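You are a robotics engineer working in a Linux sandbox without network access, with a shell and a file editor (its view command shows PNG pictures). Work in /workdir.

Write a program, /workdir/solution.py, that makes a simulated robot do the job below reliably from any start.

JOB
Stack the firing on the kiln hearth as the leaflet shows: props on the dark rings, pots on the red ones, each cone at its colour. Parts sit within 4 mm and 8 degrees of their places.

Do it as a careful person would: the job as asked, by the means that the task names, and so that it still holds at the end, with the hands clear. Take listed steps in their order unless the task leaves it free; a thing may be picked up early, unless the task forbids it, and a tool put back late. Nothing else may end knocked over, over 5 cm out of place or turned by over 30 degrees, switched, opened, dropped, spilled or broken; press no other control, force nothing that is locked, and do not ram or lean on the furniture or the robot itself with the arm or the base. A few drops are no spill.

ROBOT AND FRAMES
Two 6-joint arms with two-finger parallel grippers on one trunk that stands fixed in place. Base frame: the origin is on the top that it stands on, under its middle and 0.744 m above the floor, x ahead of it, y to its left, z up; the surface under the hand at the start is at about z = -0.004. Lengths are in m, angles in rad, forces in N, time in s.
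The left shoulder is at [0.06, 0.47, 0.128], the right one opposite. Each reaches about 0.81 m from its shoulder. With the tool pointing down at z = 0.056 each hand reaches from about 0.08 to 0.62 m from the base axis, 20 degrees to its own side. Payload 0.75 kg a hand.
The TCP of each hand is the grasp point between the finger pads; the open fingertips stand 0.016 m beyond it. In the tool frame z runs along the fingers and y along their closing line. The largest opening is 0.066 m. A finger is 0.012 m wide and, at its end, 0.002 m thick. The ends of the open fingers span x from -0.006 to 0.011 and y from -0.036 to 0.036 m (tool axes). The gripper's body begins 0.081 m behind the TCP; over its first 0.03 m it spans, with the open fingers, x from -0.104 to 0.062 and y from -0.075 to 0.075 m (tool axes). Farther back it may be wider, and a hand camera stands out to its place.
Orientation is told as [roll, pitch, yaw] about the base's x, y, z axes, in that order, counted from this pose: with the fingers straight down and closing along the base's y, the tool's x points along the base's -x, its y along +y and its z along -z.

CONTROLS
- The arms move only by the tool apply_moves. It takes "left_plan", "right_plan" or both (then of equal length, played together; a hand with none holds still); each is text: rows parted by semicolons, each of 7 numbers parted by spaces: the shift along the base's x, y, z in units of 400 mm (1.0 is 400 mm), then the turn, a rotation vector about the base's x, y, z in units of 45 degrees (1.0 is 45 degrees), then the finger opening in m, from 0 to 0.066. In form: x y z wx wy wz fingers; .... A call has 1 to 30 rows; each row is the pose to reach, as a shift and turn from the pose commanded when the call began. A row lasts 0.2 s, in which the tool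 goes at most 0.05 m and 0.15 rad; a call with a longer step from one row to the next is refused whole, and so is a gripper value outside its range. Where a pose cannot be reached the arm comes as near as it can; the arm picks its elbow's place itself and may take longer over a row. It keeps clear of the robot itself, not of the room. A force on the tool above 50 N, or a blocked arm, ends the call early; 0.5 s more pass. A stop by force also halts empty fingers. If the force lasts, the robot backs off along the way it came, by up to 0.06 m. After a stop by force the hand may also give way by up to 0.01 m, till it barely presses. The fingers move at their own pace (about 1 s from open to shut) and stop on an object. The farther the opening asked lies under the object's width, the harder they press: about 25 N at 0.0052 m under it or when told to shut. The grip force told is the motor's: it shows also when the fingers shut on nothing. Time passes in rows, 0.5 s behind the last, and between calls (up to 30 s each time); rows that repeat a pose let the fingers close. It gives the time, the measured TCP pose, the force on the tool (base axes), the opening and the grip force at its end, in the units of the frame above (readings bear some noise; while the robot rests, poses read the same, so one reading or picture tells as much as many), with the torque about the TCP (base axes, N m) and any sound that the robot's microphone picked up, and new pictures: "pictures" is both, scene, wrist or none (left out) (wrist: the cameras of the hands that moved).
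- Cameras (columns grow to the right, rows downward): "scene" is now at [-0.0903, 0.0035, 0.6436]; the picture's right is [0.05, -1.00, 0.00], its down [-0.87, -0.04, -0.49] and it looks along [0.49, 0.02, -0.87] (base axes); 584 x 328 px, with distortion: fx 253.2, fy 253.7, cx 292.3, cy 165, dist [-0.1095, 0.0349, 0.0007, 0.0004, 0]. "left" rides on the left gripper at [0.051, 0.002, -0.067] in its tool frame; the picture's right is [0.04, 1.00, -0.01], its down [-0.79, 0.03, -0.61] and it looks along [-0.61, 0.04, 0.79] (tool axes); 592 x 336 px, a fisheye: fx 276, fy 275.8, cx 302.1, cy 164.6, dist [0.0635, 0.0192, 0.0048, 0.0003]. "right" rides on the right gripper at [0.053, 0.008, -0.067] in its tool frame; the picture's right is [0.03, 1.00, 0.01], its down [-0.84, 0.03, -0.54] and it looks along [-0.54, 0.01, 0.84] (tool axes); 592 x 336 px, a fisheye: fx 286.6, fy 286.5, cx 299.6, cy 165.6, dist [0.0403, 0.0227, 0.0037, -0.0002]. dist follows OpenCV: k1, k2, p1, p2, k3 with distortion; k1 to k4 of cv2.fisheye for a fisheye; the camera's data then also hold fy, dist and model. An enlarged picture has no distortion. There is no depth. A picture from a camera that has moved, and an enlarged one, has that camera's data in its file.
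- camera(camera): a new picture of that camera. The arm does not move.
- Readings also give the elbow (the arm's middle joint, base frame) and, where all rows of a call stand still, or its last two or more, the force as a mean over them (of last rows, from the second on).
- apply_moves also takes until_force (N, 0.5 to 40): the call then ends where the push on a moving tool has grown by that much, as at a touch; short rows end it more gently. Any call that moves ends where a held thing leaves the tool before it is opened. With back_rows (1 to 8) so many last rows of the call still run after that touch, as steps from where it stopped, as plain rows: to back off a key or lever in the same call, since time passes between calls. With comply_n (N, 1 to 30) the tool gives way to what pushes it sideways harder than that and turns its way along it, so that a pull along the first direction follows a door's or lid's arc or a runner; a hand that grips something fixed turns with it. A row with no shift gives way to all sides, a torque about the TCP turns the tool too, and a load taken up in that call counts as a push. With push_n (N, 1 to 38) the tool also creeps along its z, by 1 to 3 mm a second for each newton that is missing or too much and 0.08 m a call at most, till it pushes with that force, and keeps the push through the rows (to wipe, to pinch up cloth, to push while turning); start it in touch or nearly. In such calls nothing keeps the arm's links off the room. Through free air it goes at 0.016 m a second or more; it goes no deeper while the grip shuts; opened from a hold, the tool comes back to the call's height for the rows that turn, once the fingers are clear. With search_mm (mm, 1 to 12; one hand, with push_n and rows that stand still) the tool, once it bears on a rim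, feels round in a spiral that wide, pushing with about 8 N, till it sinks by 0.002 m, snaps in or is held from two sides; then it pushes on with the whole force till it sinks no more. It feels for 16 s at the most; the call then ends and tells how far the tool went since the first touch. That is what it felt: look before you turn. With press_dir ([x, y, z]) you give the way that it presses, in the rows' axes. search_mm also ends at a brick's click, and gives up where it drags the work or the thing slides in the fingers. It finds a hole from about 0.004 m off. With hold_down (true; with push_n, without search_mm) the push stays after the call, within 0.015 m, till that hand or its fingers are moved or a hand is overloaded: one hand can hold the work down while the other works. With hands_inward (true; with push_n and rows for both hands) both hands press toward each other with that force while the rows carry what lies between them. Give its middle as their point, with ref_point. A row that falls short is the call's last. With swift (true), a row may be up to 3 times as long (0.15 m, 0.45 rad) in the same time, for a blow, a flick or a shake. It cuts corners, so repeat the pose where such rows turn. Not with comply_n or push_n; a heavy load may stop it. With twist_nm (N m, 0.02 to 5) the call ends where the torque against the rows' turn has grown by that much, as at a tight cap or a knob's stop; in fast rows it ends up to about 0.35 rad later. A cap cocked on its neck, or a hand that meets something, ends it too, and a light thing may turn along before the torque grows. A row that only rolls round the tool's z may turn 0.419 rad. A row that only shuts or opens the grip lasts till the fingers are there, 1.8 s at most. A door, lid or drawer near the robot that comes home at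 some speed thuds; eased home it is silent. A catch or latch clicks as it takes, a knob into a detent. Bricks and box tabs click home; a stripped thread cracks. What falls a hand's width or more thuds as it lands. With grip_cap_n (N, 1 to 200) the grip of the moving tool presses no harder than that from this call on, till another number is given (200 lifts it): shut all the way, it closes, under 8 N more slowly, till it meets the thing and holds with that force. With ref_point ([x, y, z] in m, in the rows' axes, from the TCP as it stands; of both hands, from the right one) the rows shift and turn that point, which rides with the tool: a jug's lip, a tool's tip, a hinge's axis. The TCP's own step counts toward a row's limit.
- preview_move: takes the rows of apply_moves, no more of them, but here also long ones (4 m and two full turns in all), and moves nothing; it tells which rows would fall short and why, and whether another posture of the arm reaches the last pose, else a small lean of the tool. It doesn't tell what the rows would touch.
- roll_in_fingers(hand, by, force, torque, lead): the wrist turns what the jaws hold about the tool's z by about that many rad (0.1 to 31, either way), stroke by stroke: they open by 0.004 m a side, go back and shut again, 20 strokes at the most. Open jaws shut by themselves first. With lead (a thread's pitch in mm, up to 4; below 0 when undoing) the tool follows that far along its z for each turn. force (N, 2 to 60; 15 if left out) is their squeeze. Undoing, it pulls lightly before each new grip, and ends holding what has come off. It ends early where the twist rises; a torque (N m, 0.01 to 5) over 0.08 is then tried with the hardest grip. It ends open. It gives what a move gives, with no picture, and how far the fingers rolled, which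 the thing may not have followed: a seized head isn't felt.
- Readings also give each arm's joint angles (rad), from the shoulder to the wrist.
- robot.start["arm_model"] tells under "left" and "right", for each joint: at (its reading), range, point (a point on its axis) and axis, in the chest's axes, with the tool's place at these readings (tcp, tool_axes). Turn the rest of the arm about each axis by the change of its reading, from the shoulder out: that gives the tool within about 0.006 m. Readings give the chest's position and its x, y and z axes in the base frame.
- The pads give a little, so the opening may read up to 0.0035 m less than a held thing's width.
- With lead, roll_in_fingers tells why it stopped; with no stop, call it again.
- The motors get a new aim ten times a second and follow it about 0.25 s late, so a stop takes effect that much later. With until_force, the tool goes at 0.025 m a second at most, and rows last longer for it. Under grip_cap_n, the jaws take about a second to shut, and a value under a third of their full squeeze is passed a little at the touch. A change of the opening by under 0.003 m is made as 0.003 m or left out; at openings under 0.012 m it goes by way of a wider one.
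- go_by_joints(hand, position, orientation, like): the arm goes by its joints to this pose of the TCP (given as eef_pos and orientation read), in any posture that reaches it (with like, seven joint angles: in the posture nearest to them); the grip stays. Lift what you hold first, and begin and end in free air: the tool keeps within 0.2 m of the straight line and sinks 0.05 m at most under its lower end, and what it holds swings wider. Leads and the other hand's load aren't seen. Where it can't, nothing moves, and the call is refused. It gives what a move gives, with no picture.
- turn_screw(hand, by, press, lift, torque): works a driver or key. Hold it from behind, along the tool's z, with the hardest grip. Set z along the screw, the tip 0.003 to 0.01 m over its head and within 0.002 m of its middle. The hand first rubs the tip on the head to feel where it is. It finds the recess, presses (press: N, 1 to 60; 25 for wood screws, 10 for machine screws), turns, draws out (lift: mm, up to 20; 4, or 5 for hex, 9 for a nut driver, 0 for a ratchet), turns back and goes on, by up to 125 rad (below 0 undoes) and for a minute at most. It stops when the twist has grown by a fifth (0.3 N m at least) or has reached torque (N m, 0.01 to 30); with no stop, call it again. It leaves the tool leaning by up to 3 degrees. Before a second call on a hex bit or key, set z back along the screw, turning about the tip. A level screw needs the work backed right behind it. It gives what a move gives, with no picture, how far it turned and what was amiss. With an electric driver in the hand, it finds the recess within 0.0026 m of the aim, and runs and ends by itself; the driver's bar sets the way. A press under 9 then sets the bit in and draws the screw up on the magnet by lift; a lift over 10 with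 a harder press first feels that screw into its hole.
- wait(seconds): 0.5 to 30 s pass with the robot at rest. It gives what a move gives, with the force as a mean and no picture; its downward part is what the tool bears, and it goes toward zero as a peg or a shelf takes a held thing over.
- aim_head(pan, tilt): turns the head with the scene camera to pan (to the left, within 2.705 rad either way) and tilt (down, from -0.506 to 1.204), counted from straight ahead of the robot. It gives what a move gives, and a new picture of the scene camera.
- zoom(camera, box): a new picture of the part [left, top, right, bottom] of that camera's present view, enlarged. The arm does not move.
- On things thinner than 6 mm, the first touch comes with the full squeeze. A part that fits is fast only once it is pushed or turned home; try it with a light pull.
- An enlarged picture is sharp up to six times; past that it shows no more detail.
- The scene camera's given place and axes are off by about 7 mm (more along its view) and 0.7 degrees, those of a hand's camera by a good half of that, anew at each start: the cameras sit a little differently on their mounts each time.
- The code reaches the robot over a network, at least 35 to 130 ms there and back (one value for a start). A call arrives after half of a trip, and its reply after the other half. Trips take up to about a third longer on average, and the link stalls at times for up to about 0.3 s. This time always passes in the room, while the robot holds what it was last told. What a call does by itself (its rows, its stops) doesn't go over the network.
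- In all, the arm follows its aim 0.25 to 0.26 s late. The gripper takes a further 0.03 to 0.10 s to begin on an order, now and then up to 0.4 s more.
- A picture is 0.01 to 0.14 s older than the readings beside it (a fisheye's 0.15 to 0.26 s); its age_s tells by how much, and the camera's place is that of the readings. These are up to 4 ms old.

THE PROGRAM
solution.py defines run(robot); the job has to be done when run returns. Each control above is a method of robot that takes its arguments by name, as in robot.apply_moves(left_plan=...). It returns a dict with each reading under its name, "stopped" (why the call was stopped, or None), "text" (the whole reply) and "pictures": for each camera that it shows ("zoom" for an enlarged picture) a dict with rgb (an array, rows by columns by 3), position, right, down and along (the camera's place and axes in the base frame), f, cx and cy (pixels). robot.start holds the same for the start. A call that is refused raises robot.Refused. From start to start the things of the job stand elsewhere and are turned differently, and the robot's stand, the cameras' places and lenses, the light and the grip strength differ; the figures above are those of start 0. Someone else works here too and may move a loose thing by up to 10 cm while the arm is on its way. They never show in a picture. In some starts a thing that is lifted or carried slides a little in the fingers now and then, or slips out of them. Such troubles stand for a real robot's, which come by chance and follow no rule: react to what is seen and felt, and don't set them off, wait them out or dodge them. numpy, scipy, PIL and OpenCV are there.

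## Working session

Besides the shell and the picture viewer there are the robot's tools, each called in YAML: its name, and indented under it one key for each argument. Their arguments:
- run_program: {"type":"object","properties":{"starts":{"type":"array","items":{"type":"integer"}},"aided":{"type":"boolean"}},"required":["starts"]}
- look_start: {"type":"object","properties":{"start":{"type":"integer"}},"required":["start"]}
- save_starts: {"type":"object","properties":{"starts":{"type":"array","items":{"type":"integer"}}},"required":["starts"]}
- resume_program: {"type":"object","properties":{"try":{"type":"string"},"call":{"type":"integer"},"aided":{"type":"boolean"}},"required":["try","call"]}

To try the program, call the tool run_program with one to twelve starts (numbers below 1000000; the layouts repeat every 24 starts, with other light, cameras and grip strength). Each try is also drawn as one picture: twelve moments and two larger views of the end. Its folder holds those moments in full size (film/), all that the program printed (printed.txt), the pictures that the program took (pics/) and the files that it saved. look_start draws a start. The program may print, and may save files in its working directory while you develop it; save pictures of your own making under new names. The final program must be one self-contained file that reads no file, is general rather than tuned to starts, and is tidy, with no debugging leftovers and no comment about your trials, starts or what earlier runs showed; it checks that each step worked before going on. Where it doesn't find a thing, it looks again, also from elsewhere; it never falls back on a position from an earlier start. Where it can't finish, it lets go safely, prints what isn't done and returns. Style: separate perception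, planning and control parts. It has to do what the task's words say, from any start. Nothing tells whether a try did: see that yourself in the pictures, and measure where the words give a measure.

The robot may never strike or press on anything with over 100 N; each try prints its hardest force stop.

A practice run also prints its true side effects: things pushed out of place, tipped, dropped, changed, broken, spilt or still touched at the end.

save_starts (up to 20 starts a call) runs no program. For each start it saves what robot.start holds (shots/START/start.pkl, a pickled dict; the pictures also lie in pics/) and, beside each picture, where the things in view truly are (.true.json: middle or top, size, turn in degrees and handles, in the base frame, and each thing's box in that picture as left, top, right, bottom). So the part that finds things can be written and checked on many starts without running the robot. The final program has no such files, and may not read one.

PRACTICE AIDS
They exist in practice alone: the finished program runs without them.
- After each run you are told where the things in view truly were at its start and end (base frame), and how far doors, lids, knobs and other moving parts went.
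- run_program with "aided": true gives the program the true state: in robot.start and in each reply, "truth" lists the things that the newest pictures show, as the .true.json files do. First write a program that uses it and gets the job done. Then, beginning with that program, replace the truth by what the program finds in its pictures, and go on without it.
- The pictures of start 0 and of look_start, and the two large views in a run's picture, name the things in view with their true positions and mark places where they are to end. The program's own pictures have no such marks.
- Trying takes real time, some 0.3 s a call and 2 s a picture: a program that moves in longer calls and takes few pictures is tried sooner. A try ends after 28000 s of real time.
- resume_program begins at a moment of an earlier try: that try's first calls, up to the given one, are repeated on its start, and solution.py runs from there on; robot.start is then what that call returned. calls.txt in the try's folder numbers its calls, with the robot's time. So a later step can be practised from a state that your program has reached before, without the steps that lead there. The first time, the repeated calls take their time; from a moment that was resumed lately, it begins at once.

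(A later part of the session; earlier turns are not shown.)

View /tmp/a.png

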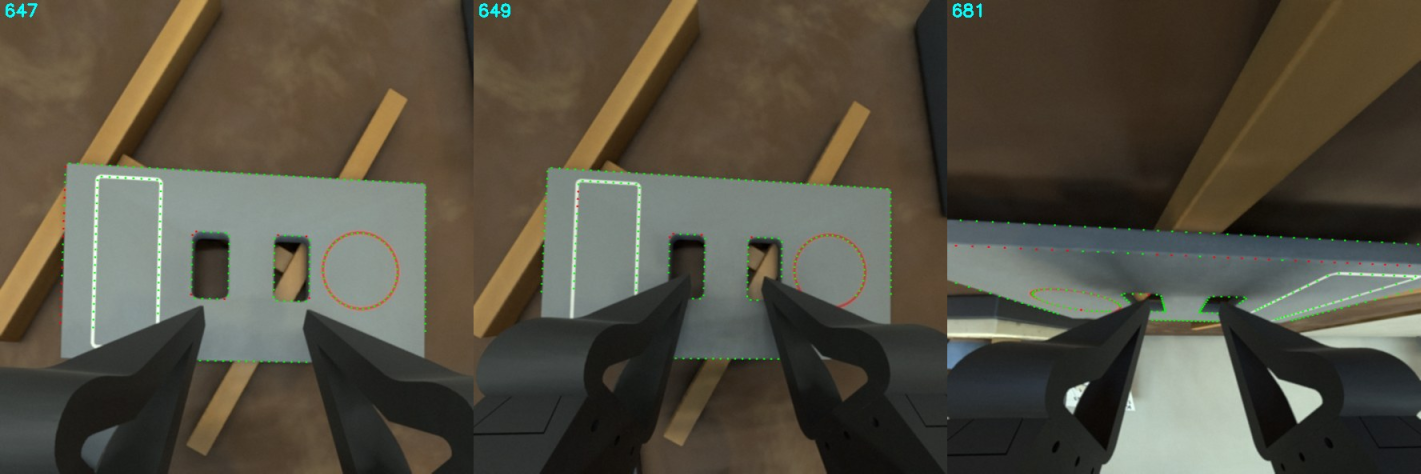

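```bash
cd /workdir && wc -l src/* && cat src/00_head.py src/13_robot.py src/40_control.py
```

```text
   102 src/00_head.py
   122 src/10_shapes.py
    89 src/11_parts.py
    76 src/12_kinds.py
   106 src/13_robot.py
   221 src/20_vision.py
   272 src/21_finding.py
   189 src/22_world.py
    36 src/23_calibration.py
   319 src/30_planning.py
   207 src/40_control.py
   144 src/45_handling.py
   153 src/50_job.py
  2036 total
"""Stack a firing on the kiln hearth as its leaflet shows."""

from contextlib import suppress
from dataclasses import dataclass, replace
from functools import partial
from itertools import cycle, permutations, product

import cv2
import numpy as np
from scipy.optimize import least_squares, linear_sum_assignment
from scipy.sparse.csgraph import dijkstra
from scipy.spatial import ConvexHull
from scipy.spatial.transform import Rotation

MM = 0.001
DEG = np.pi / 180
UP = np.array([0.0, 0.0, 1.0])


# ======================================================================================
# Geometry: poses are 4 x 4 matrices, lengths are in metres
# ======================================================================================

def pose(position=(0, 0, 0), rotation=np.eye(3)):
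    position = np.asarray(position, float)
    matrix = np.zeros(np.broadcast_shapes(position.shape[:-1], rotation.shape[:-2]) + (4, 4))
    matrix[..., :3, :3], matrix[..., :3, 3], matrix[..., 3, 3] = rotation, position, 1
    return matrix


def about(axis, angle):
    """Rotation matrices about the x, y or z axis, for one angle or for many."""
    i, j = (axis + 1) % 3, (axis + 2) % 3
    matrix = np.zeros(np.shape(angle) + (3, 3))
    matrix[..., axis, axis] = 1
    matrix[..., i, i] = matrix[..., j, j] = np.cos(angle)
    matrix[..., j, i], matrix[..., i, j] = np.sin(angle), -np.sin(angle)
    return matrix


rot_x, rot_y, rot_z = (partial(about, axis) for axis in range(3))


def turn(rotation_vector):
    return cv2.Rodrigues(np.array(rotation_vector, float))[0]


def turn_of(rotation):
    return Rotation.from_matrix(rotation).as_rotvec()


def upright(x, y, z, yaw=0.0):
    return pose((x, y, z), rot_z(yaw))


def yaw_of(matrix):
    return np.arctan2(matrix[1, 0], matrix[0, 0])


def tilt_of(matrix):
    return np.arccos(np.clip(matrix[2, 2], -1, 1))


def all_round(count):
    """So many angles, spread evenly over a full turn."""
    return np.arange(count) * 2 * np.pi / count


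def inverse(matrix):
    return np.linalg.inv(matrix)


def apply(matrix, points):
    return np.asarray(points) @ matrix[:3, :3].T + matrix[:3, 3]


def apply_each(matrices, points):
    """The same points under each of many poses."""
    return points @ matrices[:, :3, :3].swapaxes(1, 2) + matrices[:, None, :3, 3]


def shifted(matrix, offset):
    return pose(offset) @ matrix


def nudged(matrix, step):
    """The pose shifted by step[:3] and turned about its own origin by step[3:6]."""
    return pose(matrix[:3, 3] + step[:3], turn(step[3:6]) @ matrix[:3, :3])


def step_between(start, end):
    """The step with which nudged() leads from one pose to the other."""
    rotation = end[..., :3, :3] @ start[..., :3, :3].swapaxes(-1, -2)
    return np.concatenate([end[..., :3, 3] - start[..., :3, 3], turn_of(rotation)], -1)


def length(vectors):
    return np.linalg.norm(vectors, axis=-1)


def unit(vectors):
    return vectors / np.maximum(length(vectors), 1e-12)[..., None]
# ======================================================================================
# The robot's own build
# ======================================================================================

UPPER_ARM, FOREARM, WRIST_TO_TCP = np.array([0.05955, 0, 0.3]), 0.3, 0.1997
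JOINTS_LOW = np.array([-2.2, -1.3, 0.5, -2.6, 0.3, -2.98])
JOINTS_HIGH = np.array([2.2, 1.17, 2.85, 2.6, 2.14, 2.98])
LEVERS = np.array([0.5, 0.5, 0.36, 0.2, 0.2, 0.05])
WIDEST = 0.066
PINCH = np.array([3.4, 0, 15.5]) * MM


class Linkage:
    """An arm's kinematics; offsets are the true joint angles less those that are read."""

    def __init__(self, shoulder, offsets=0.0):
        self.shoulder, self.offsets = shoulder, offsets

    def links(self, angles):
        """The poses of the forearm (at the elbow) and of the hand."""
        q = np.moveaxis(angles + self.offsets, -1, 0)
        upper = rot_z(q[0]) @ rot_y(q[1])
        forearm = self.shoulder @ pose(upper @ UPPER_ARM, upper @ rot_y(q[2]))
        wrist = pose(FOREARM * UP, rot_z(q[3]) @ rot_y(q[4]) @ rot_z(q[5]))
        return forearm, forearm @ wrist @ pose(WRIST_TO_TCP * UP)

    def hand(self, angles):
        return self.links(angles)[1]

    def angles(self, hand):
        """The joint angles for poses of the hand; out of reach the elbow is straight."""
        local = inverse(self.shoulder) @ hand @ pose(-WRIST_TO_TCP * UP)
        x, y, z = np.moveaxis(local[..., :3, 3], -1, 0)
        upper, crook = length(UPPER_ARM), np.arctan2(UPPER_ARM[0], UPPER_ARM[2])
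        bend = np.arccos(np.clip((x * x + y * y + z * z - upper ** 2 - FOREARM ** 2) / (2 * upper * FOREARM), -1, 1))
        slant = np.arctan2(np.hypot(x, y), z) - np.arctan2(FOREARM * np.sin(bend), upper + FOREARM * np.cos(bend))
        wrist = (rot_z(np.arctan2(y, x)) @ rot_y(slant + bend)).swapaxes(-1, -2) @ local[..., :3, :3]
        return np.stack([np.arctan2(y, x), slant - crook, bend + crook,
                         np.arctan2(wrist[..., 1, 2], wrist[..., 0, 2]), np.arccos(np.clip(wrist[..., 2, 2], -1, 1)),
                         np.arctan2(wrist[..., 2, 1], -wrist[..., 2, 0])], -1) - self.offsets


def leeway(angles):
    """How far the joint that is nearest to its limit is from it."""
    return np.minimum(angles - JOINTS_LOW, JOINTS_HIGH - angles).min(-1)


def pointing(yaw, lean):
    """The hand's rotation with its fingers down, then leant to point toward a yaw."""
    return rot_z(yaw) @ rot_y(np.pi - np.asarray(lean))


def finger_sections(side, grown=0.0):
    """Cross sections of one shut finger in the tool frame, from its tip to the gripper's body."""
    table = [(15.5, -1.5, 8.4, -0.1, 1.45), (-22, -15.2, 15.8, 3.7, 18.1), (-32, -19, 25, 4.7, 25),
             (-50, -26, 28, 6.5, 34), (-81, -26, 24, 9, 42)]
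    return [rectangle(x1 - x0 + 2 * grown, y1 - y0 + 2 * grown, z + grown, (x0 + x1) / 2, side * (y0 + y1) / 2)
            for z, x0, x1, y0, y1 in table]


def finger_tip_shape(side):
    tip, root = finger_sections(side)[:2]
    shape = Shape(walls(root, tip) + [tip], spacing=1)
    shape.crease[:] = False
    return shape


def finger_shape(side):
    sections = finger_sections(side, 0.6)
    return Shape([], plain=[face for upper, lower in zip(sections, sections[1:]) for face in block(lower, upper)])


def finger_points(side):
    """Points along the edges and the back of one shut finger."""
    sections = np.array(finger_sections(side))
    rails = np.concatenate([sections, (sections + np.roll(sections, 1, 1))[:, 1::2] / 2], 1)
    return MM * np.concatenate([np.linspace(lower, upper, count, endpoint=False).reshape(-1, 3)
                                for lower, upper, count in zip(rails, rails[1:], (4, 1, 2, 2))])


def balls(low, high, radius=12.0):
    """Balls (x, y, z, radius) that fill a box."""
    low, high = np.array(low) + 0.75 * radius, np.array(high) - 0.75 * radius
    axes = [np.linspace(a, b, 2 + int((b - a) / (1.8 * radius))) for a, b in zip(low, high)]
    return MM * np.array([centre + (radius,) for centre in product(*axes)])


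def fixture(lower, upper):
    return Thing(ROBOT, Shape([], plain=block(lower, upper)), pose())


SIDES = (-1, 1)
FINGER_TIPS, FINGERS = [finger_tip_shape(side) for side in SIDES], [finger_shape(side) for side in SIDES]
FINGER_POINTS = [finger_points(side) for side in SIDES]
HAND_BALLS = np.concatenate([balls((-36, -75, -125), (36, 75, -81)), balls((-104, -24, -160), (-36, 24, -81), 15),
                             balls((36, -13, -105), (65, 19, -54)), balls((-36, -42, -225), (36, 42, -125), 30)])
FOREARM_BALLS = MM * np.array([(0, 0, z, 42) for z in range(0, 301, 50)])
ROBOT_BODY = [fixture(circle(58, 0), circle(58, 25)), fixture(rectangle(72, 72, 25), rectangle(72, 72, 82)),
              fixture(rectangle(44, 40, 82, -2), rectangle(100, 40, 380, -110))]
ROBOT_BODY += [fixture(*(circle(radius, z, 55, side * 470) for z in (5, top)))
               for side in SIDES for radius, top in ((100, 30), (80, 160))]
BASE_PLATES = [fixture(*(rectangle(310, 210, z, 13, side * 470) for z in (-2, 5))) for side in SIDES]


def fingers_at(hand, opening):
    return [Thing(ROBOT, shape, hand @ pose((0, side * opening / 2, 0))) for side, shape in zip(SIDES, FINGERS)]
# ======================================================================================
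# Control: the cameras and the arms
# ======================================================================================

ROW_SHIFT, ROW_TURN, CALL_ROWS, CALL_TURN = 0.04, 0.115, 30, 2.0


def camera_pose(picture):
    axes = np.array([picture['right'], picture['down'], picture['along']]).T
    return pose(picture['position'], Rotation.from_matrix(axes).as_matrix())


class Camera:
    """Takes enlarged pictures, as these have no distortion."""

    def __init__(self, robot, name):
        self.robot, self.name, self.lens = robot, name, robot.start['pictures'][name]

    def pixels(self, slopes):
        """Where rays, given as x / z and y / z, lie in the camera's plain picture."""
        lens, radius = self.lens, length(slopes)[:, None] + 1e-9
        angle = np.arctan(radius) if lens['model'] == 'fisheye' else radius
        bent = angle * (1 + lens['dist'][0] * angle ** 2 + lens['dist'][1] * angle ** 4)
        return slopes * bent / radius * [lens['f'], lens['fy']] + [lens['cx'], lens['cy']]

    def zoom(self, centre, half):
        """A view that reaches about so far to either side of a ray, with the camera's pose as read."""
        size = np.array(self.lens['rgb'].shape[1::-1])
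        left, middle, right = self.pixels(np.array(centre) + [[-half, 0], [0, 0], [half, 0]])
        row = np.clip(middle[1], 20, size[1] - 20)
        rise = min(row, size[1] - row, (right[0] - left[0]) * size[1] / size[0] / 2)
        box = [np.clip(left[0], 0, size[0] - 40), row - rise, np.clip(right[0], 40, size[0]), row + rise]
        picture = self.robot.zoom(camera=self.name, box=[round(edge) for edge in box])['pictures']['zoom']
        return View(picture['rgb'], picture['f'], (picture['cx'], picture['cy']), camera_pose(picture))

    def frame(self, camera, points, margin, aspect=1.0):
        """A view of points and a margin around them, from a known camera pose."""
        local = apply(inverse(camera), points)
        depth = np.maximum(local[:, 2:], 0.04)
        low, high = ((local[:, :2] - margin) / depth).min(0), ((local[:, :2] + margin) / depth).max(0)
        low, high = np.clip([low, high], -1.4, 1.4)
        view = self.zoom((low + high) / 2, max(*(high - low) * [1, aspect] / 2, 0.15))
        view.camera = camera
        return view


class Head:
    """The scene camera, which is aimed at the table once and then stays."""

    def __init__(self, robot):
        self.robot, self.camera = robot, Camera(robot, 'scene')
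        self.pose = self.downward = None

    def aim(self, pan):
        self.robot.aim_head(pan=pan, tilt=1.08)
        self.pose = camera_pose(self.robot.camera(camera='scene')['pictures']['scene'])
        self.downward = inverse(self.pose) @ pose(self.pose[:3, 3], LOOKING_DOWN)

    def survey(self):
        """The whole table in one sharp view, as if the camera looked straight down."""
        tiles = [self.camera.zoom(centre, 0.34) for centre in product((-0.55, 0, 0.55), (-0.36, 0, 0.34))]
        for tile in tiles:
            tile.camera = self.pose
        x, y, z = self.pose[:3, 3]
        return merge(tiles, self.pose @ self.downward, 750, np.array([y - 0.7, x - 0.85]) / z,
                     np.array([y + 0.66, x + 0.1]) / z)

    def look(self, points, margin):
        return self.camera.frame(self.pose, points, margin, 1.8)

    def glance(self):
        """The whole table in one coarse view."""
        view = self.camera.zoom((0, 0), 1.0)
        view.camera = self.pose
        return view


class Arm:
    """One arm with its gripper and its camera.

    Friction leaves each joint short of its command, on the side that it comes from. So the
    commands lead by that lag, and what remains of it after a move is remembered for the next."""

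    def __init__(self, robot, name, side):
        self.robot, self.name, self.side, self.state = robot, name, side, robot.start
        self.nominal = self.linkage = Linkage(pose((0.06, side * 0.47, 0.128)))
        self.rest = pose((0.3, side * 0.5, 0.28), pointing(0, 0))
        self.camera, self.white = Camera(robot, name), None
        self.mount = inverse(self.reading) @ camera_pose(self.camera.lens)
        self.command, self.in_step, self.opening = self.reading, False, WIDEST
        self.rising, self.lag_errors = np.zeros(6, int), np.zeros((2, 6))

    @property
    def reading(self):
        rotation = Rotation.from_euler('xyz', self.state[f'{self.name}_orientation']).as_matrix()
        return pose(self.state[f'{self.name}_eef_pos'], rotation @ pointing(0, 0))

    @property
    def angles(self):
        return self.nominal.angles(self.reading)

    @property
    def hand(self):
        """Where the hand truly is."""
        return self.linkage.hand(self.angles)

    @property
    def gap(self):
        return self.state[f'{self.name}_opening']

    @property
    def holds(self):
        return self.opening == 0 and self.gap > 2 * MM

    def look(self, points, margin):
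        return self.camera.frame(self.hand @ self.mount, points, margin)

    def send(self, commands):
        """Play rows of joint commands, in as many calls as it takes."""
        hands = self.nominal.hand(np.array(commands))
        while len(hands):
            steps = step_between(self.command, hands[:CALL_ROWS])
            steps = steps[np.maximum.accumulate(length(steps[:, 3:])) < CALL_TURN]
            rows = np.c_[steps[:, :3] / 0.4, steps[:, 3:] / (45 * DEG), np.full(len(steps), self.opening)]
            plan = '; '.join(' '.join(f'{value:.6f}' for value in row) for row in rows)
            self.state = self.robot.apply_moves(**{f'{self.name}_plan': plan})
            self.command, hands = hands[len(steps) - 1], hands[len(steps):]
            if self.state['stopped']:
                self.command, self.in_step = self.reading, False
                raise Trouble(f'the {self.name} arm was stopped: {self.state["stopped"].split(";")[0]}')

    def eased(self, start, goal, pace=1.0):
        """Rows of joint angles that start and end gently."""
        hands = self.nominal.hand(np.linspace(start, goal, 21))
        rates = 20 * step_between(hands[:-1], hands[1:])
        rows = max(length(rates[:, :3]).max() / ROW_SHIFT, length(rates[:, 3:]).max() / ROW_TURN) / pace
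        ticks = np.arange(int(np.ceil(rows + min(2.5, 2.5 * rows + 0.5)))) + 0.5
        speeds = np.minimum(np.minimum(ticks, ticks[::-1]) / 2.5, 1)
        return start + np.r_[0, np.cumsum(speeds) / speeds.sum(), 1][:, None] * (goal - start)

    def lag(self, path):
        """By how much the readings will exceed the commands along a path."""
        shoulder, forearm = path[:, 1], path[:, 1] + path[:, 2]
        weight = 0.459 * np.sin(shoulder + 0.196) + 0.3 * np.sin(forearm) + 0.084 * np.sin(forearm + path[:, 4])
        falling = np.array([2.3, 8, 12, 2.8, 4.5, 4.5]) + np.outer(weight, [0, 61, 0, 0, 0, 0])
        rising = np.array([-2.7, -6, -3, -2.4, -3, -3.5]) + np.outer(weight, [0, 20, 0, 0, 0, 0])
        return np.where(self.rising, rising, falling) / 1000 + self.lag_errors[self.rising, range(6)]

    def glide(self, goal, pace=1.0):
        """Move the joints together to a goal, through free air."""
        start = self.angles
        moving = np.abs(goal - start) * LEVERS > 0.25 * MM
        self.rising = np.where(moving, goal > start, self.rising)
        path = self.eased(start, goal, pace)
        self.send(np.where(moving, path - self.lag(path), self.nominal.angles(self.command)))
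        errors = self.lag_errors[self.rising, range(6)] + 0.25 * moving * (self.angles - goal)
        self.lag_errors[self.rising, range(6)] = np.clip(errors, -0.02, 0.02)

    def reach(self, hand):
        """Bring the hand slowly to a pose nearby."""
        goal = self.linkage.angles(hand)
        if leeway(goal) < -0.1 or np.abs(goal - self.angles).max() > 1:
            raise Trouble(f'the {self.name} hand cannot get there')
        self.glide(goal, 0.4)

    def shift(self, offset):
        self.send(self.nominal.angles(shifted(self.command, np.outer([0.5, 1], offset))))

    def steer(self, point, target, way, tolerance, brink=0.0):
        """Lead a point of the hand along a direction to a target, in steps that keep it in line.

        It waits to be in line within a tolerance before the brink, which lies so far short of the
        target, and it gives up where it meets something. Returns what is left of the way."""
        error, unspent, patience = target - apply(self.hand, point), 0.0, 1.0
        for _ in range(30):
            ahead = error @ way
            if ahead < 0.8 * MM or unspent > (1.2 * MM if ahead < 2.2 * MM else 5 * MM):
                break
            aside, to_brink = error - ahead * way, ahead - brink
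            if length(aside) < patience * tolerance or not -MM < to_brink < 6 * MM:
                advance = max(0.45 * to_brink, 1.5 * MM)
            else:
                advance, patience = max(0.45 * (to_brink - 3 * MM), 0), 1.2 * patience
            self.shift(0.9 * aside + advance * way)
            error = target - apply(self.hand, point)
            progress = ahead - error @ way
            unspent = 0.0 if progress > 0.7 * MM else unspent + advance
        return error

    def spread(self, opening):
        """Move the fingers alone."""
        self.opening = min(opening, WIDEST)
        self.send([self.nominal.angles(self.command)] * 3)

    def withdraw(self):
        """Go to the rest pose from any pose in free air."""
        angles = np.delete(self.state[f'{self.name}_joint angles'], 2) * [-self.side, 1, 1, -self.side, 1, -self.side]
        if angles[2] < 0.3:
            # With the wrist at its stop, an overstretched elbow can only bend the right way.
            cocked = np.r_[angles[:4], 2.21, angles[5]]
            self.send(self.eased(angles, cocked, 0.3))
            self.send(self.eased(cocked, np.r_[cocked[0], cocked[1] - 0.3, 0.7, cocked[3:]], 0.4))
        self.state = self.robot.go_by_joints(hand=self.name, position=self.rest[:3, 3].tolist(), orientation=[0, 0, 0])
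        self.in_step = length(self.reading[:3, 3] - self.rest[:3, 3]) < 0.03
        self.command = self.rest if self.in_step else self.reading
        if not self.in_step:
            raise Trouble(f'the {self.name} arm did not get to its rest')
```

```bash
cd /workdir && cat src/30_planning.py
```

```text
# ======================================================================================
# Planning: grips, routes and the choice of the next move
# ======================================================================================

LEANS = np.array([0, 10, 20, 30, 40, 45, 50, 60, 75, 90, 105, 120, 130, 135, 140, 160, 180]) * DEG
LEANS = np.r_[-LEANS[-2:0:-1], LEANS]
STEEPEST = 56 * DEG
CANTS = np.array([-11, -5, 0, 5, 11]) * DEG
HOVER, STAND_OFF, ROOMY = 0.02, 0.065, 0.025


def backed(hand, distance):
    return hand @ pose(-distance * UP)


def clearance(poses, balls, things, cap=ROOMY):
    """For each pose, how near the balls (x, y, z, radius) that ride on it come to any thing."""
    points, least = apply_each(poses, balls[:, :3]), np.full((len(poses), len(balls)), cap)
    radii, slack = np.broadcast_to(balls[:, 3], least.shape), cap + balls[:, 3].max()
    low, high = points.min((0, 1)), points.max((0, 1))
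    for thing in things:
        corners = thing.corners
        bounds = corners.min(0) - slack, corners.max(0) + slack
        if (bounds[0] < high).all() and (bounds[1] > low).all():
            near = np.ones(least.shape, bool)
            for axis in range(3):
                near &= (points[..., axis] > bounds[0][axis]) & (points[..., axis] < bounds[1][axis])
            distances = thing.shape.distance(apply(inverse(thing.pose), points[near])) - radii[near]
            least[near] = np.minimum(least[near], distances)
    return least.min(1)


def lowest(poses, balls):
    return (apply_each(poses, balls[:, :3])[..., 2] - balls[:, 3]).min(1)


def as_balls(points):
    return np.c_[points, np.zeros(len(points))]


def finger_balls(opening):
    return as_balls(np.concatenate([points + [0, side * opening / 2, 0] for side, points in zip(SIDES, FINGER_POINTS)]))


@dataclass
class Move:
    """One arm takes a part (grip is the hand's pose in its frame) to a seat, or aside."""
    cost: float
    arm: object = None
    part: Thing = None
    grip: np.ndarray = None
    goal: np.ndarray = None
    seat: Seat = None


def cheapest(moves):
    return min(moves, key=lambda move: move.cost, default=Move(np.inf))


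def handiest(costs):
    return costs[0] < costs.min() + 6


class Planner:
    """Chooses moves and ways. failures holds poses of the hand that are better not tried again."""

    def __init__(self, world, arms):
        self.world, self.arms = world, arms
        self.failures = []

    def width(self, part):
        return part.kind.grip[1] * MM * self.world.scale

    def opening(self, part):
        return min(self.width(part) + 17 * MM, WIDEST)

    def grips(self, part):
        """Poses of the hand in a part's frame, by the closing line of the fingers and by lean."""
        spins = np.pi / 2 + all_round(24 if part.kind.round else 4 if part.kind in CONES else 2)
        cants = [0] if part.kind.round or part.kind in SHELVES else CANTS
        lines = np.array([rot_z(spin) @ rot_x(cant) for spin, cant in product(spins, cants)])
        heights = part.kind.grip[0] * MM * self.world.scale + 5 * MM * np.abs(np.sin(LEANS) * np.cos(LEANS))
        heights = heights + np.abs(lines[:, 2:, 1]) * self.width(part) / 2
        points = heights[..., None] * UP + 2.5 * MM * np.sin(LEANS)[:, None] * lines[:, None, :, 0]
        return pose(points, lines[:, None] @ pointing(0, LEANS)) @ pose(-PINCH)

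    def room(self, arm, part, angles, things):
        """How near the arm comes to anything, with its fingers open to take a part."""
        forearms, hands = arm.linkage.links(angles)
        level = (hands @ pose(PINCH))[:, 2, 3].min() + (0.03 if part.kind in SHELVES else -2 * MM)
        tall = [thing for thing in things if thing.corners[:, 2].max() > level]
        return np.min([clearance(hands, finger_balls(self.opening(part)), tall),
                       clearance(hands, HAND_BALLS, things) - 2 * MM,
                       lowest(hands, HAND_BALLS) - self.world.table - 2 * MM,
                       clearance(forearms, FOREARM_BALLS, things)], 0)

    def grip_costs(self, arm, part, placements, grips, things, wanted=True, least=3 * MM):
        """How awkward each grip is at each placement of a part; infinite where it cannot be had."""
        hands = (np.array(placements)[:, None, None] @ grips).reshape(-1, 4, 4)
        leans, costs = np.arccos(-hands[:, 2, 2].clip(-1, 1)), np.full(len(hands), np.inf)
        wanted = np.tile(np.broadcast_to(wanted, grips.shape[:-2]).ravel(), len(placements))
        usable = np.flatnonzero(wanted & (leans < STEEPEST))
        if part.kind not in SHELVES:
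            foot = apply(placements[0], part.shape.hull)[:, 2].min()
            usable = usable[lowest(hands[usable], finger_balls(self.opening(part))) > foot + least - 2.5 * MM]
        angles = arm.linkage.angles(np.array([hands[usable], shifted(hands[usable], HOVER * UP)]
                                             + [backed(hands[usable], share * STAND_OFF) for share in (0.45, 1)]))
        reachable = leeway(angles).min(0) > 0
        usable, angles = usable[reachable], angles[:, reachable]
        if len(usable):
            room = self.room(arm, part, angles.reshape(-1, 6), things).reshape(4, -1).min(0)
            costs[usable] = np.where(room < least, np.inf, 0.03 / np.maximum(room, MM) + (leans[usable] / 0.45) ** 2
                                     + 0.15 / (0.05 + leeway(angles).min(0)) + 0.06 * angles[0, :, 5] ** 2)
            for failure in self.failures:
                costs[usable] += 3 * (length(step_between(failure, hands[usable]) / ([0.03] * 3 + [0.45] * 3)) < 1)
        askew = (grips[..., 2, 1] / 0.08) ** 2 + (0 if part.kind.round else 4 * grips[..., 1, 1] ** 2)
        return costs.reshape((len(placements),) + grips.shape[:-2]) + askew

    def taking(self, arm, part, placements, things, wanted=True):
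        grips = self.grips(part)
        if part.kind in SHELVES + (HOLDER,):
            own = clearance(grips.reshape(-1, 4, 4), HAND_BALLS, [replace(part, pose=pose())])
            wanted = wanted & (own > 4 * MM).reshape(grips.shape[:2])
        return self.grip_costs(arm, part, placements, grips, things, wanted)

    def putting(self, arm, part, placements, things, wanted=np.ones((1, 1), bool)):
        """Like taking(), but a round part may be put down turned any way."""
        if part.kind.round:
            return self.taking(arm, part, placements, things, wanted.any(0)).min(1, keepdims=True)
        return self.taking(arm, part, placements, things, wanted)

    def release(self, arm, part, grip, goals):
        """The handiest of some goals for a part that is in the hand; a round one may be turned."""
        spins = pose(rotation=rot_z(all_round(48 if part.kind.round else 1)))
        goals = (np.array(goals)[:, None] @ spins).reshape(-1, 4, 4)
        costs = self.grip_costs(arm, part, goals, grip[None, None], self.world.besides(part), least=0).ravel()
        if np.isinf(costs.min()):
            raise Trouble(f'the {part.kind.name} cannot be put down as it is held')
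        return goals[costs.argmin()]

    def refuge(self, arm, part, grip):
        """A free place on the table for a part that is in the hand."""
        return self.release(arm, part, grip, [upright(x, y, self.world.table, yaw) for x, y, _ in self.free_spots(part)
                                              for yaw in all_round(1 if part.kind.round else 12)])

    def free_spots(self, part, avoided=()):
        """Roomy places on the table, those between the arms first."""
        grid = np.array(list(product(np.arange(0.03, 0.48, 0.015), np.arange(-0.42, 0.33, 0.015), [self.world.table + 0.01])))
        room = clearance(pose(grid), np.zeros((1, 4)), self.world.besides(part) + self.world.rack + BASE_PLATES, 0.13) - part.shape.radius
        for thing in avoided:
            room[length(grid - thing.middle) < 0.14] = 0
        merit = np.where(room > 0.022, np.minimum(room, 0.06) - 0.12 * length(grid[:, :2] - (0.15, 0)), -np.inf)
        spots = []
        while len(spots) < 10 and np.isfinite(merit.max()):
            spots.append(grid[merit.argmax()])
            merit[length(grid - spots[-1]) < 0.055] = -np.inf
        return spots

    def move_from(self, costs, arm, part, goals):
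        index = np.unravel_index(costs.argmin(), costs.shape)
        return Move(costs[index], arm, part, self.grips(part)[index[1:]], goals[index[0]])

    def direct(self, part, seat):
        things, goals = self.world.besides(part), [self.world.goal(seat)]
        return replace(cheapest(
            self.move_from(self.taking(arm, part, [part.pose], things) + self.putting(arm, part, goals, things), arm, part, goals)
            for arm in self.arms), seat=seat)

    def aside(self, part, seat, avoided=()):
        """The best move to a free spot, for going on to a seat from there."""
        things = self.world.besides(part)
        later = things + self.world.to_come(seat)
        takes = {arm: self.taking(arm, part, [part.pose], things) for arm in self.arms}
        puts = {arm: self.putting(arm, part, [self.world.goal(seat)], later) for arm in self.arms}
        moves = []
        for x, y, _ in self.free_spots(part, avoided):
            goals = upright(x, y, self.world.table, all_round(1 if part.kind.round else 12))
            onward = [(self.taking(arm, part, goals, later, handiest(put)) + put).min((1, 2), keepdims=True)
                      for arm, put in puts.items()]
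            for arm, take in takes.items():
                costs = take + self.putting(arm, part, goals, things, handiest(take)) + np.min(onward, 0).clip(0, 50)
                moves.append(self.move_from(costs, arm, part, goals))
        return cheapest(moves)

    def stand_up(self, part):
        """The best move that turns a fallen part toward upright, or else lays it where that can be done."""
        things, tilt = self.world.besides(part), tilt_of(part.pose)
        axis = unit(np.cross(part.pose[:3, 2], UP)) if tilt < 170 * DEG else part.pose[:3, 0]
        takes, moves = {arm: self.taking(arm, part, [part.pose], things) for arm in self.arms}, []
        rises = (part.pose @ self.grips(part))[..., 2, :]
        level = (np.abs(rises[..., 1]) < 0.3) & (rises[..., 2] < -np.cos(STEEPEST))
        for spot in self.free_spots(part)[:6]:
            laid, turned = (part.shape.resting(rot_z(all_round(12)) @ turn(angle * axis) @ part.pose[:3, :3], spot,
                                               self.world.table) for angle in (0, min(tilt, 95 * DEG)))
            puts = {arm: self.taking(arm, part, turned, things, level) for arm in self.arms}
            onward = [(self.taking(arm, part, laid, things, np.isfinite(put).any(0)) + put.min(0)).min((1, 2), keepdims=True)
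                      for arm, put in puts.items()]
            for arm, take in takes.items():
                lay = self.taking(arm, part, laid, things, handiest(take))
                moves += [self.move_from(take + puts[arm], arm, part, turned),
                          self.move_from(take + lay + np.min(onward, 0) + 2, arm, part, laid)]
        return cheapest(moves)

    def tidy(self):
        """A move that deals with a part which has fallen over, or onto something; or None."""
        for part in self.world.parts:
            perched = part in self.world.loose() and part.pose[2, 3] > self.world.table + 5 * MM
            if part.kind not in SHELVES and (part.fallen or perched):
                move = self.stand_up(part) if part.fallen else self.aside(part, self.world.seat_for(part))
                move = move if np.isfinite(move.cost) else self.unblock(part)
                if np.isfinite(move.cost):
                    return move
        return None

    def least_cost(self, part, placement, things):
        return min(self.taking(arm, part, [placement], things).min() for arm in self.arms)

    def unblock(self, part):
        """A move that takes the nearest loose neighbour away from a part."""
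        neighbours = [other for other in self.world.loose() if other is not part and other.kind not in SHELVES]
        for other in sorted(neighbours, key=lambda thing: length(thing.middle - part.middle)):
            if length(other.middle - part.middle) < 0.14:
                move = self.aside(other, self.world.seat_for(other), [part])
                if np.isfinite(move.cost):
                    return move
        return Move(np.inf)

    def rescue(self, step):
        """A move that takes away a part which this step would put out of reach."""
        built = self.world.besides(*self.world.loose()) + [self.world.phantom(seat) for seat in step]
        for part in self.world.loose():
            if part.kind not in SHELVES + (step[0].kind,) and self.least_cost(part, part.pose, built) > 7:
                now = self.least_cost(part, part.pose, self.world.besides(*self.world.loose()))
                if now < self.least_cost(part, part.pose, built) - 1:
                    move = self.aside(part, self.world.seat_for(part))
                    move = move if np.isfinite(move.cost) else self.unblock(part)
                    if np.isfinite(move.cost):
                        return move
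        return None

    def first_seat(self, seats):
        """The seat to fill first: the one left if the handiest is taken away again and again."""
        fixed, ghosts = self.world.besides(*self.world.loose()), {seat: self.world.phantom(seat) for seat in seats}
        while len(ghosts) > 1:
            del ghosts[min(ghosts, key=lambda seat: self.least_cost(
                ghosts[seat], ghosts[seat].pose, fixed + [ghosts[other] for other in ghosts if other is not seat]))]
        return next(iter(ghosts))

    def next_move(self, seats):
        """The next move toward filling some seats."""
        taken = [seat for seat in seats if self.world.occupant(seat)]
        seat = taken[0] if taken else self.first_seat(seats)
        parts = [self.world.occupant(seat)] if taken else [part for part in self.world.loose() if part.kind is seat.kind]
        rivals = [seat] + [other for other in seats if other.kind is seat.kind and other is not seat]
        moves = [[self.direct(part, rival) for part in parts] for rival in rivals[:len(parts)]]
        if not moves:
            raise Trouble(f'no {seat.kind.name} is to be found')
        move = moves[0][linear_sum_assignment([[min(move.cost, 15) for move in row] for row in moves])[1][0]]
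        if move.cost > 12:
            move = cheapest(moves[0] + [self.aside(part, seat) for part in parts])
        if np.isinf(move.cost):
            move = cheapest(self.unblock(part) for part in parts)
        if np.isinf(move.cost):
            raise Trouble(f'no {seat.kind.name} can be taken to its place')
        return move

    def route(self, arm, goal, opening, load=None, ignored=()):
        """Joint angles to pass, one after the other, on a clear way to a pose of the hand.

        load holds points, in the hand's frame, of what it carries."""
        ends, things = np.array([arm.hand, goal]), self.world.besides(*ignored)
        balls = np.concatenate([HAND_BALLS, finger_balls(opening)] + ([] if load is None else [as_balls(load)]))

        def room(angles):
            forearms, hands = arm.linkage.links(angles)
            return np.array([np.minimum(clearance(hands, balls, things), clearance(forearms, FOREARM_BALLS, things)),
                             np.minimum(lowest(hands, balls) - self.world.table - 0.06, ROOMY)])

        def penalty(start, end):
            angles = np.linspace(start, end, 3 + int((np.abs(end - start) * (LEVERS + 0.08)).sum() / 0.02))
            hands, found = arm.linkage.hand(angles), room(angles)
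            away = length(hands[:, None, :3, 3] - ends[:, :3, 3])
            wanted = np.minimum((at_ends[:, None] + np.array([0.15, 0.7])[:, None, None] * away).min(2), ROOMY)
            if found[0].min() < min(at_ends[0].min() - MM, 4 * MM):
                return np.inf
            return 40 * np.maximum(wanted - found - MM, 0).max()

        inward = unit((arm.linkage.shoulder[:3, 3] - ends[:, :3, 3]) * [1, 1, 0])
        vias = arm.linkage.angles(np.array([shifted(end, rise * UP + pull * way) for end, way in zip(ends, inward)
                                            for rise in (0.03, 0.06, 0.1, 0.16, 0.24) for pull in (0, 0.03, 0.1, 0.22)]))
        vias = vias[(leeway(vias) > 0) & (room(vias)[0] > 5 * MM)]
        nodes = np.concatenate([[arm.angles, arm.linkage.angles(goal)], vias])
        at_ends, checked = room(nodes[:2]), set()
        costs = length((nodes[:, None] - nodes) * LEVERS) + 0.04
        while True:
            totals, before = dijkstra(costs, indices=0, return_predecessors=True)
            if np.isinf(totals[1]):
                raise Trouble(f'there is no clear way for the {arm.name} arm')
            path = [1]
            while path[0] != 0:
                path.insert(0, before[path[0]])
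            fresh = set(zip(path, path[1:])) - checked
            if not fresh:
                return nodes[path[1:]]
            for start, end in fresh:
                costs[start, end] += penalty(nodes[start], nodes[end])
            checked |= fresh

    def vantage(self, arm, target, yaw, distance, height, lean):
        """A safe pose of the hand, about as given, from which its camera sees a point; or None."""
        hand = pose(np.r_[target[:2] - distance * rot_z(yaw)[:2, 0], height], pointing(yaw, lean))
        inward = unit((arm.linkage.shoulder[:3, 3] - hand[:3, 3]) * [1, 1, 0])
        for pull in np.arange(0, 0.25, 0.02):
            position = hand[:3, 3] + pull * inward
            hands = pose([position], pointing(np.arctan2(*(target - position)[1::-1]), lean))
            balls = np.concatenate([HAND_BALLS, finger_balls(WIDEST)])
            if leeway(arm.linkage.angles(hands)) > 0.12 and clearance(hands, balls, self.world.besides(), 0.06) > 0.05:
                return hands[0]
        return None
```

```bash
cd /workdir && cat src/45_handling.py
```

```text
def outline_points(things):
    return np.concatenate([thing.corners for thing in things])


class Handler:
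    """Takes parts up and puts them down with one arm, watched by that arm's camera."""

    def __init__(self, arm, world, planner):
        self.arm, self.world, self.planner = arm, world, planner
        self.part = self.grip = None
        self.close_in = self.abroad = False

    def travel(self, hand):
        arm, load, self.abroad = self.arm, None, True
        if self.part:
            hull, skin = self.part.shape.hull, self.part.shape.skin
            load = apply(inverse(self.grip), np.r_[hull[::1 + len(hull) // 40], skin[::2]])
        for angles in self.planner.route(arm, hand, max(arm.opening, arm.gap), load, [self.part]):
            arm.glide(angles)

    def finder(self, view, *sought):
        return Finder(view, None, self.world.besides(*sought) + fingers_at(self.arm.hand, self.arm.gap))

    def scout(self, hand):
        """Look for missing parts from a pose of the hand."""
        arm = self.arm
        arm.opening = WIDEST
        self.travel(hand)
        view = arm.camera.zoom((0, -0.4), 0.9)
        view.camera = arm.hand @ arm.mount
        self.world.discover(view, arm.white, fingers_at(arm.hand, arm.gap))
        self.retire()

    def spot(self, part, reach):
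        """Correct the place of a part that is about to be taken."""
        view = self.arm.look(outline_points([part]), 0.02)
        seen = self.finder(view, part).near([part], reach, 1.5 * MM, 0.005 if tilt_of(part.pose) < DEG else 0.05)
        if seen.score < FOUND:
            self.world.forget(part)
            raise Trouble(f'the {part.kind.name} is not where it was')
        part.pose = seen.pose

    def pick(self, part, grip):
        arm = self.arm
        arm.opening = self.planner.opening(part)
        self.travel(backed(part.pose @ grip, STAND_OFF))
        self.spot(part, 0.012)
        self.close_in = True
        arm.reach(backed(part.pose @ grip, 0.3 * STAND_OFF))
        self.spot(part, 0.004)
        hand = part.pose @ grip
        if length(arm.steer(PINCH, apply(hand, PINCH), hand[:3, 2], 1.5 * MM)) > 4.5 * MM:
            raise Trouble(f'the fingers do not get around the {part.kind.name}')
        held = inverse(arm.hand) @ part.pose
        held[1, 3] -= apply(held @ grip, PINCH)[1]
        arm.spread(0)
        if abs(arm.gap - self.planner.width(part)) > 5 * MM:
            raise Trouble(f'the fingers did not shut on the {part.kind.name}')
        self.part, self.grip = part, inverse(held)
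        arm.reach(shifted(arm.hand, HOVER * UP))

    def inspect(self, goal, base):
        """See how the part is held over its goal; returns the goal as it is seen."""
        arm, part = self.arm, self.part
        part.pose = arm.hand @ inverse(self.grip)
        if not arm.holds:
            raise Trouble(f'the {part.kind.name} has slipped out')
        shown = [part, replace(part, pose=goal)] + ([base] if base and base.kind in SMALL_KINDS else [])
        view = arm.look(outline_points(shown), 0.025)
        seen = self.finder(view, part).held(part, arm.hand)
        if seen.score < 0.5:
            raise Trouble(f'the {part.kind.name} is not to be seen in the fingers')
        part.pose, self.grip = seen.pose, inverse(seen.pose) @ arm.hand
        if base:
            return self.finder(view, base).displacement([base], goal[:3, 3], 3 * MM, MM, 0.01)[0] @ goal
        return goal

    def place(self, goal, base):
        """Put the part on a base, or into it; without a base, on the table."""
        arm, part = self.arm, self.part
        depth = {HOLDER: HOLDER_TOP - SOCKET_FLOOR, JAR: LID_PLUG}.get(base and base.kind, 0) * MM * self.world.scale
        tolerance = 0.6 * MM if depth else MM if base else 4 * MM
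        goal = self.planner.release(arm, part, self.grip, [goal])
        self.travel(shifted(goal @ self.grip, (depth + HOVER) * UP))
        aim = self.inspect(goal, base)
        for _ in range(8):
            arm.reach(shifted(aim @ self.grip, 0.014 * UP))
            aim = self.inspect(goal, base)
            left = arm.steer(inverse(self.grip)[:3, 3], aim[:3, 3], -UP, tolerance, depth)
            if -left[2] < 3 * MM and (depth or length(left[:2]) < 1.8 * tolerance):
                return self.let_go(goal)
        raise Trouble(f'the {part.kind.name} does not go into its place')

    def let_go(self, goal):
        part, self.part = self.part, None
        part.pose = goal
        self.arm.spread(self.planner.opening(part))

    def set_down(self):
        """Lower the part onto a free spot of the table until it touches."""
        goal = self.planner.refuge(self.arm, self.part, self.grip)
        self.travel(shifted(goal @ self.grip, 2 * HOVER * UP))
        self.arm.steer(inverse(self.grip)[:3, 3], goal[:3, 3] - 2 * MM * UP, -UP, 5 * MM)
        self.let_go(goal)

    def lower_here(self):
        """As a last resort, lower what is held until it meets something, and let go."""
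        arm = self.arm
        if self.part and arm.holds:
            while arm.steer(PINCH, apply(arm.hand, PINCH) - HOVER * UP, -UP, 5 * MM)[2] > -HOVER / 3:
                self.close_in = True
            self.let_go(arm.hand @ inverse(self.grip))

    def retire(self):
        """Go back to rest with empty fingers, from wherever the work has stopped."""
        arm = self.arm
        if self.part and arm.holds:
            self.set_down()
        elif self.part:
            self.part.pose = arm.hand @ inverse(self.grip)
            self.world.forget(self.part)
            self.part = None
        elif arm.holds:
            arm.spread(arm.gap + 0.017)
        if self.close_in:
            hand, self.close_in = arm.hand, False
            for distance in (0.3 * STAND_OFF, STAND_OFF):
                if leeway(arm.linkage.angles(backed(hand, distance))) > -0.1:
                    arm.reach(backed(hand, distance))
        if self.abroad:
            self.travel(arm.rest)
            self.abroad = False
        if not arm.in_step:
            arm.withdraw()

    def carry_out(self, move):
        hands = [move.part.pose @ move.grip, move.goal @ move.grip]
        try:
            self.pick(move.part, move.grip)
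            self.place(move.goal, move.seat and self.world.base(move.seat))
        except Trouble:
            self.planner.failures += hands[:1 + self.arm.holds]
            raise
        self.retire()
```

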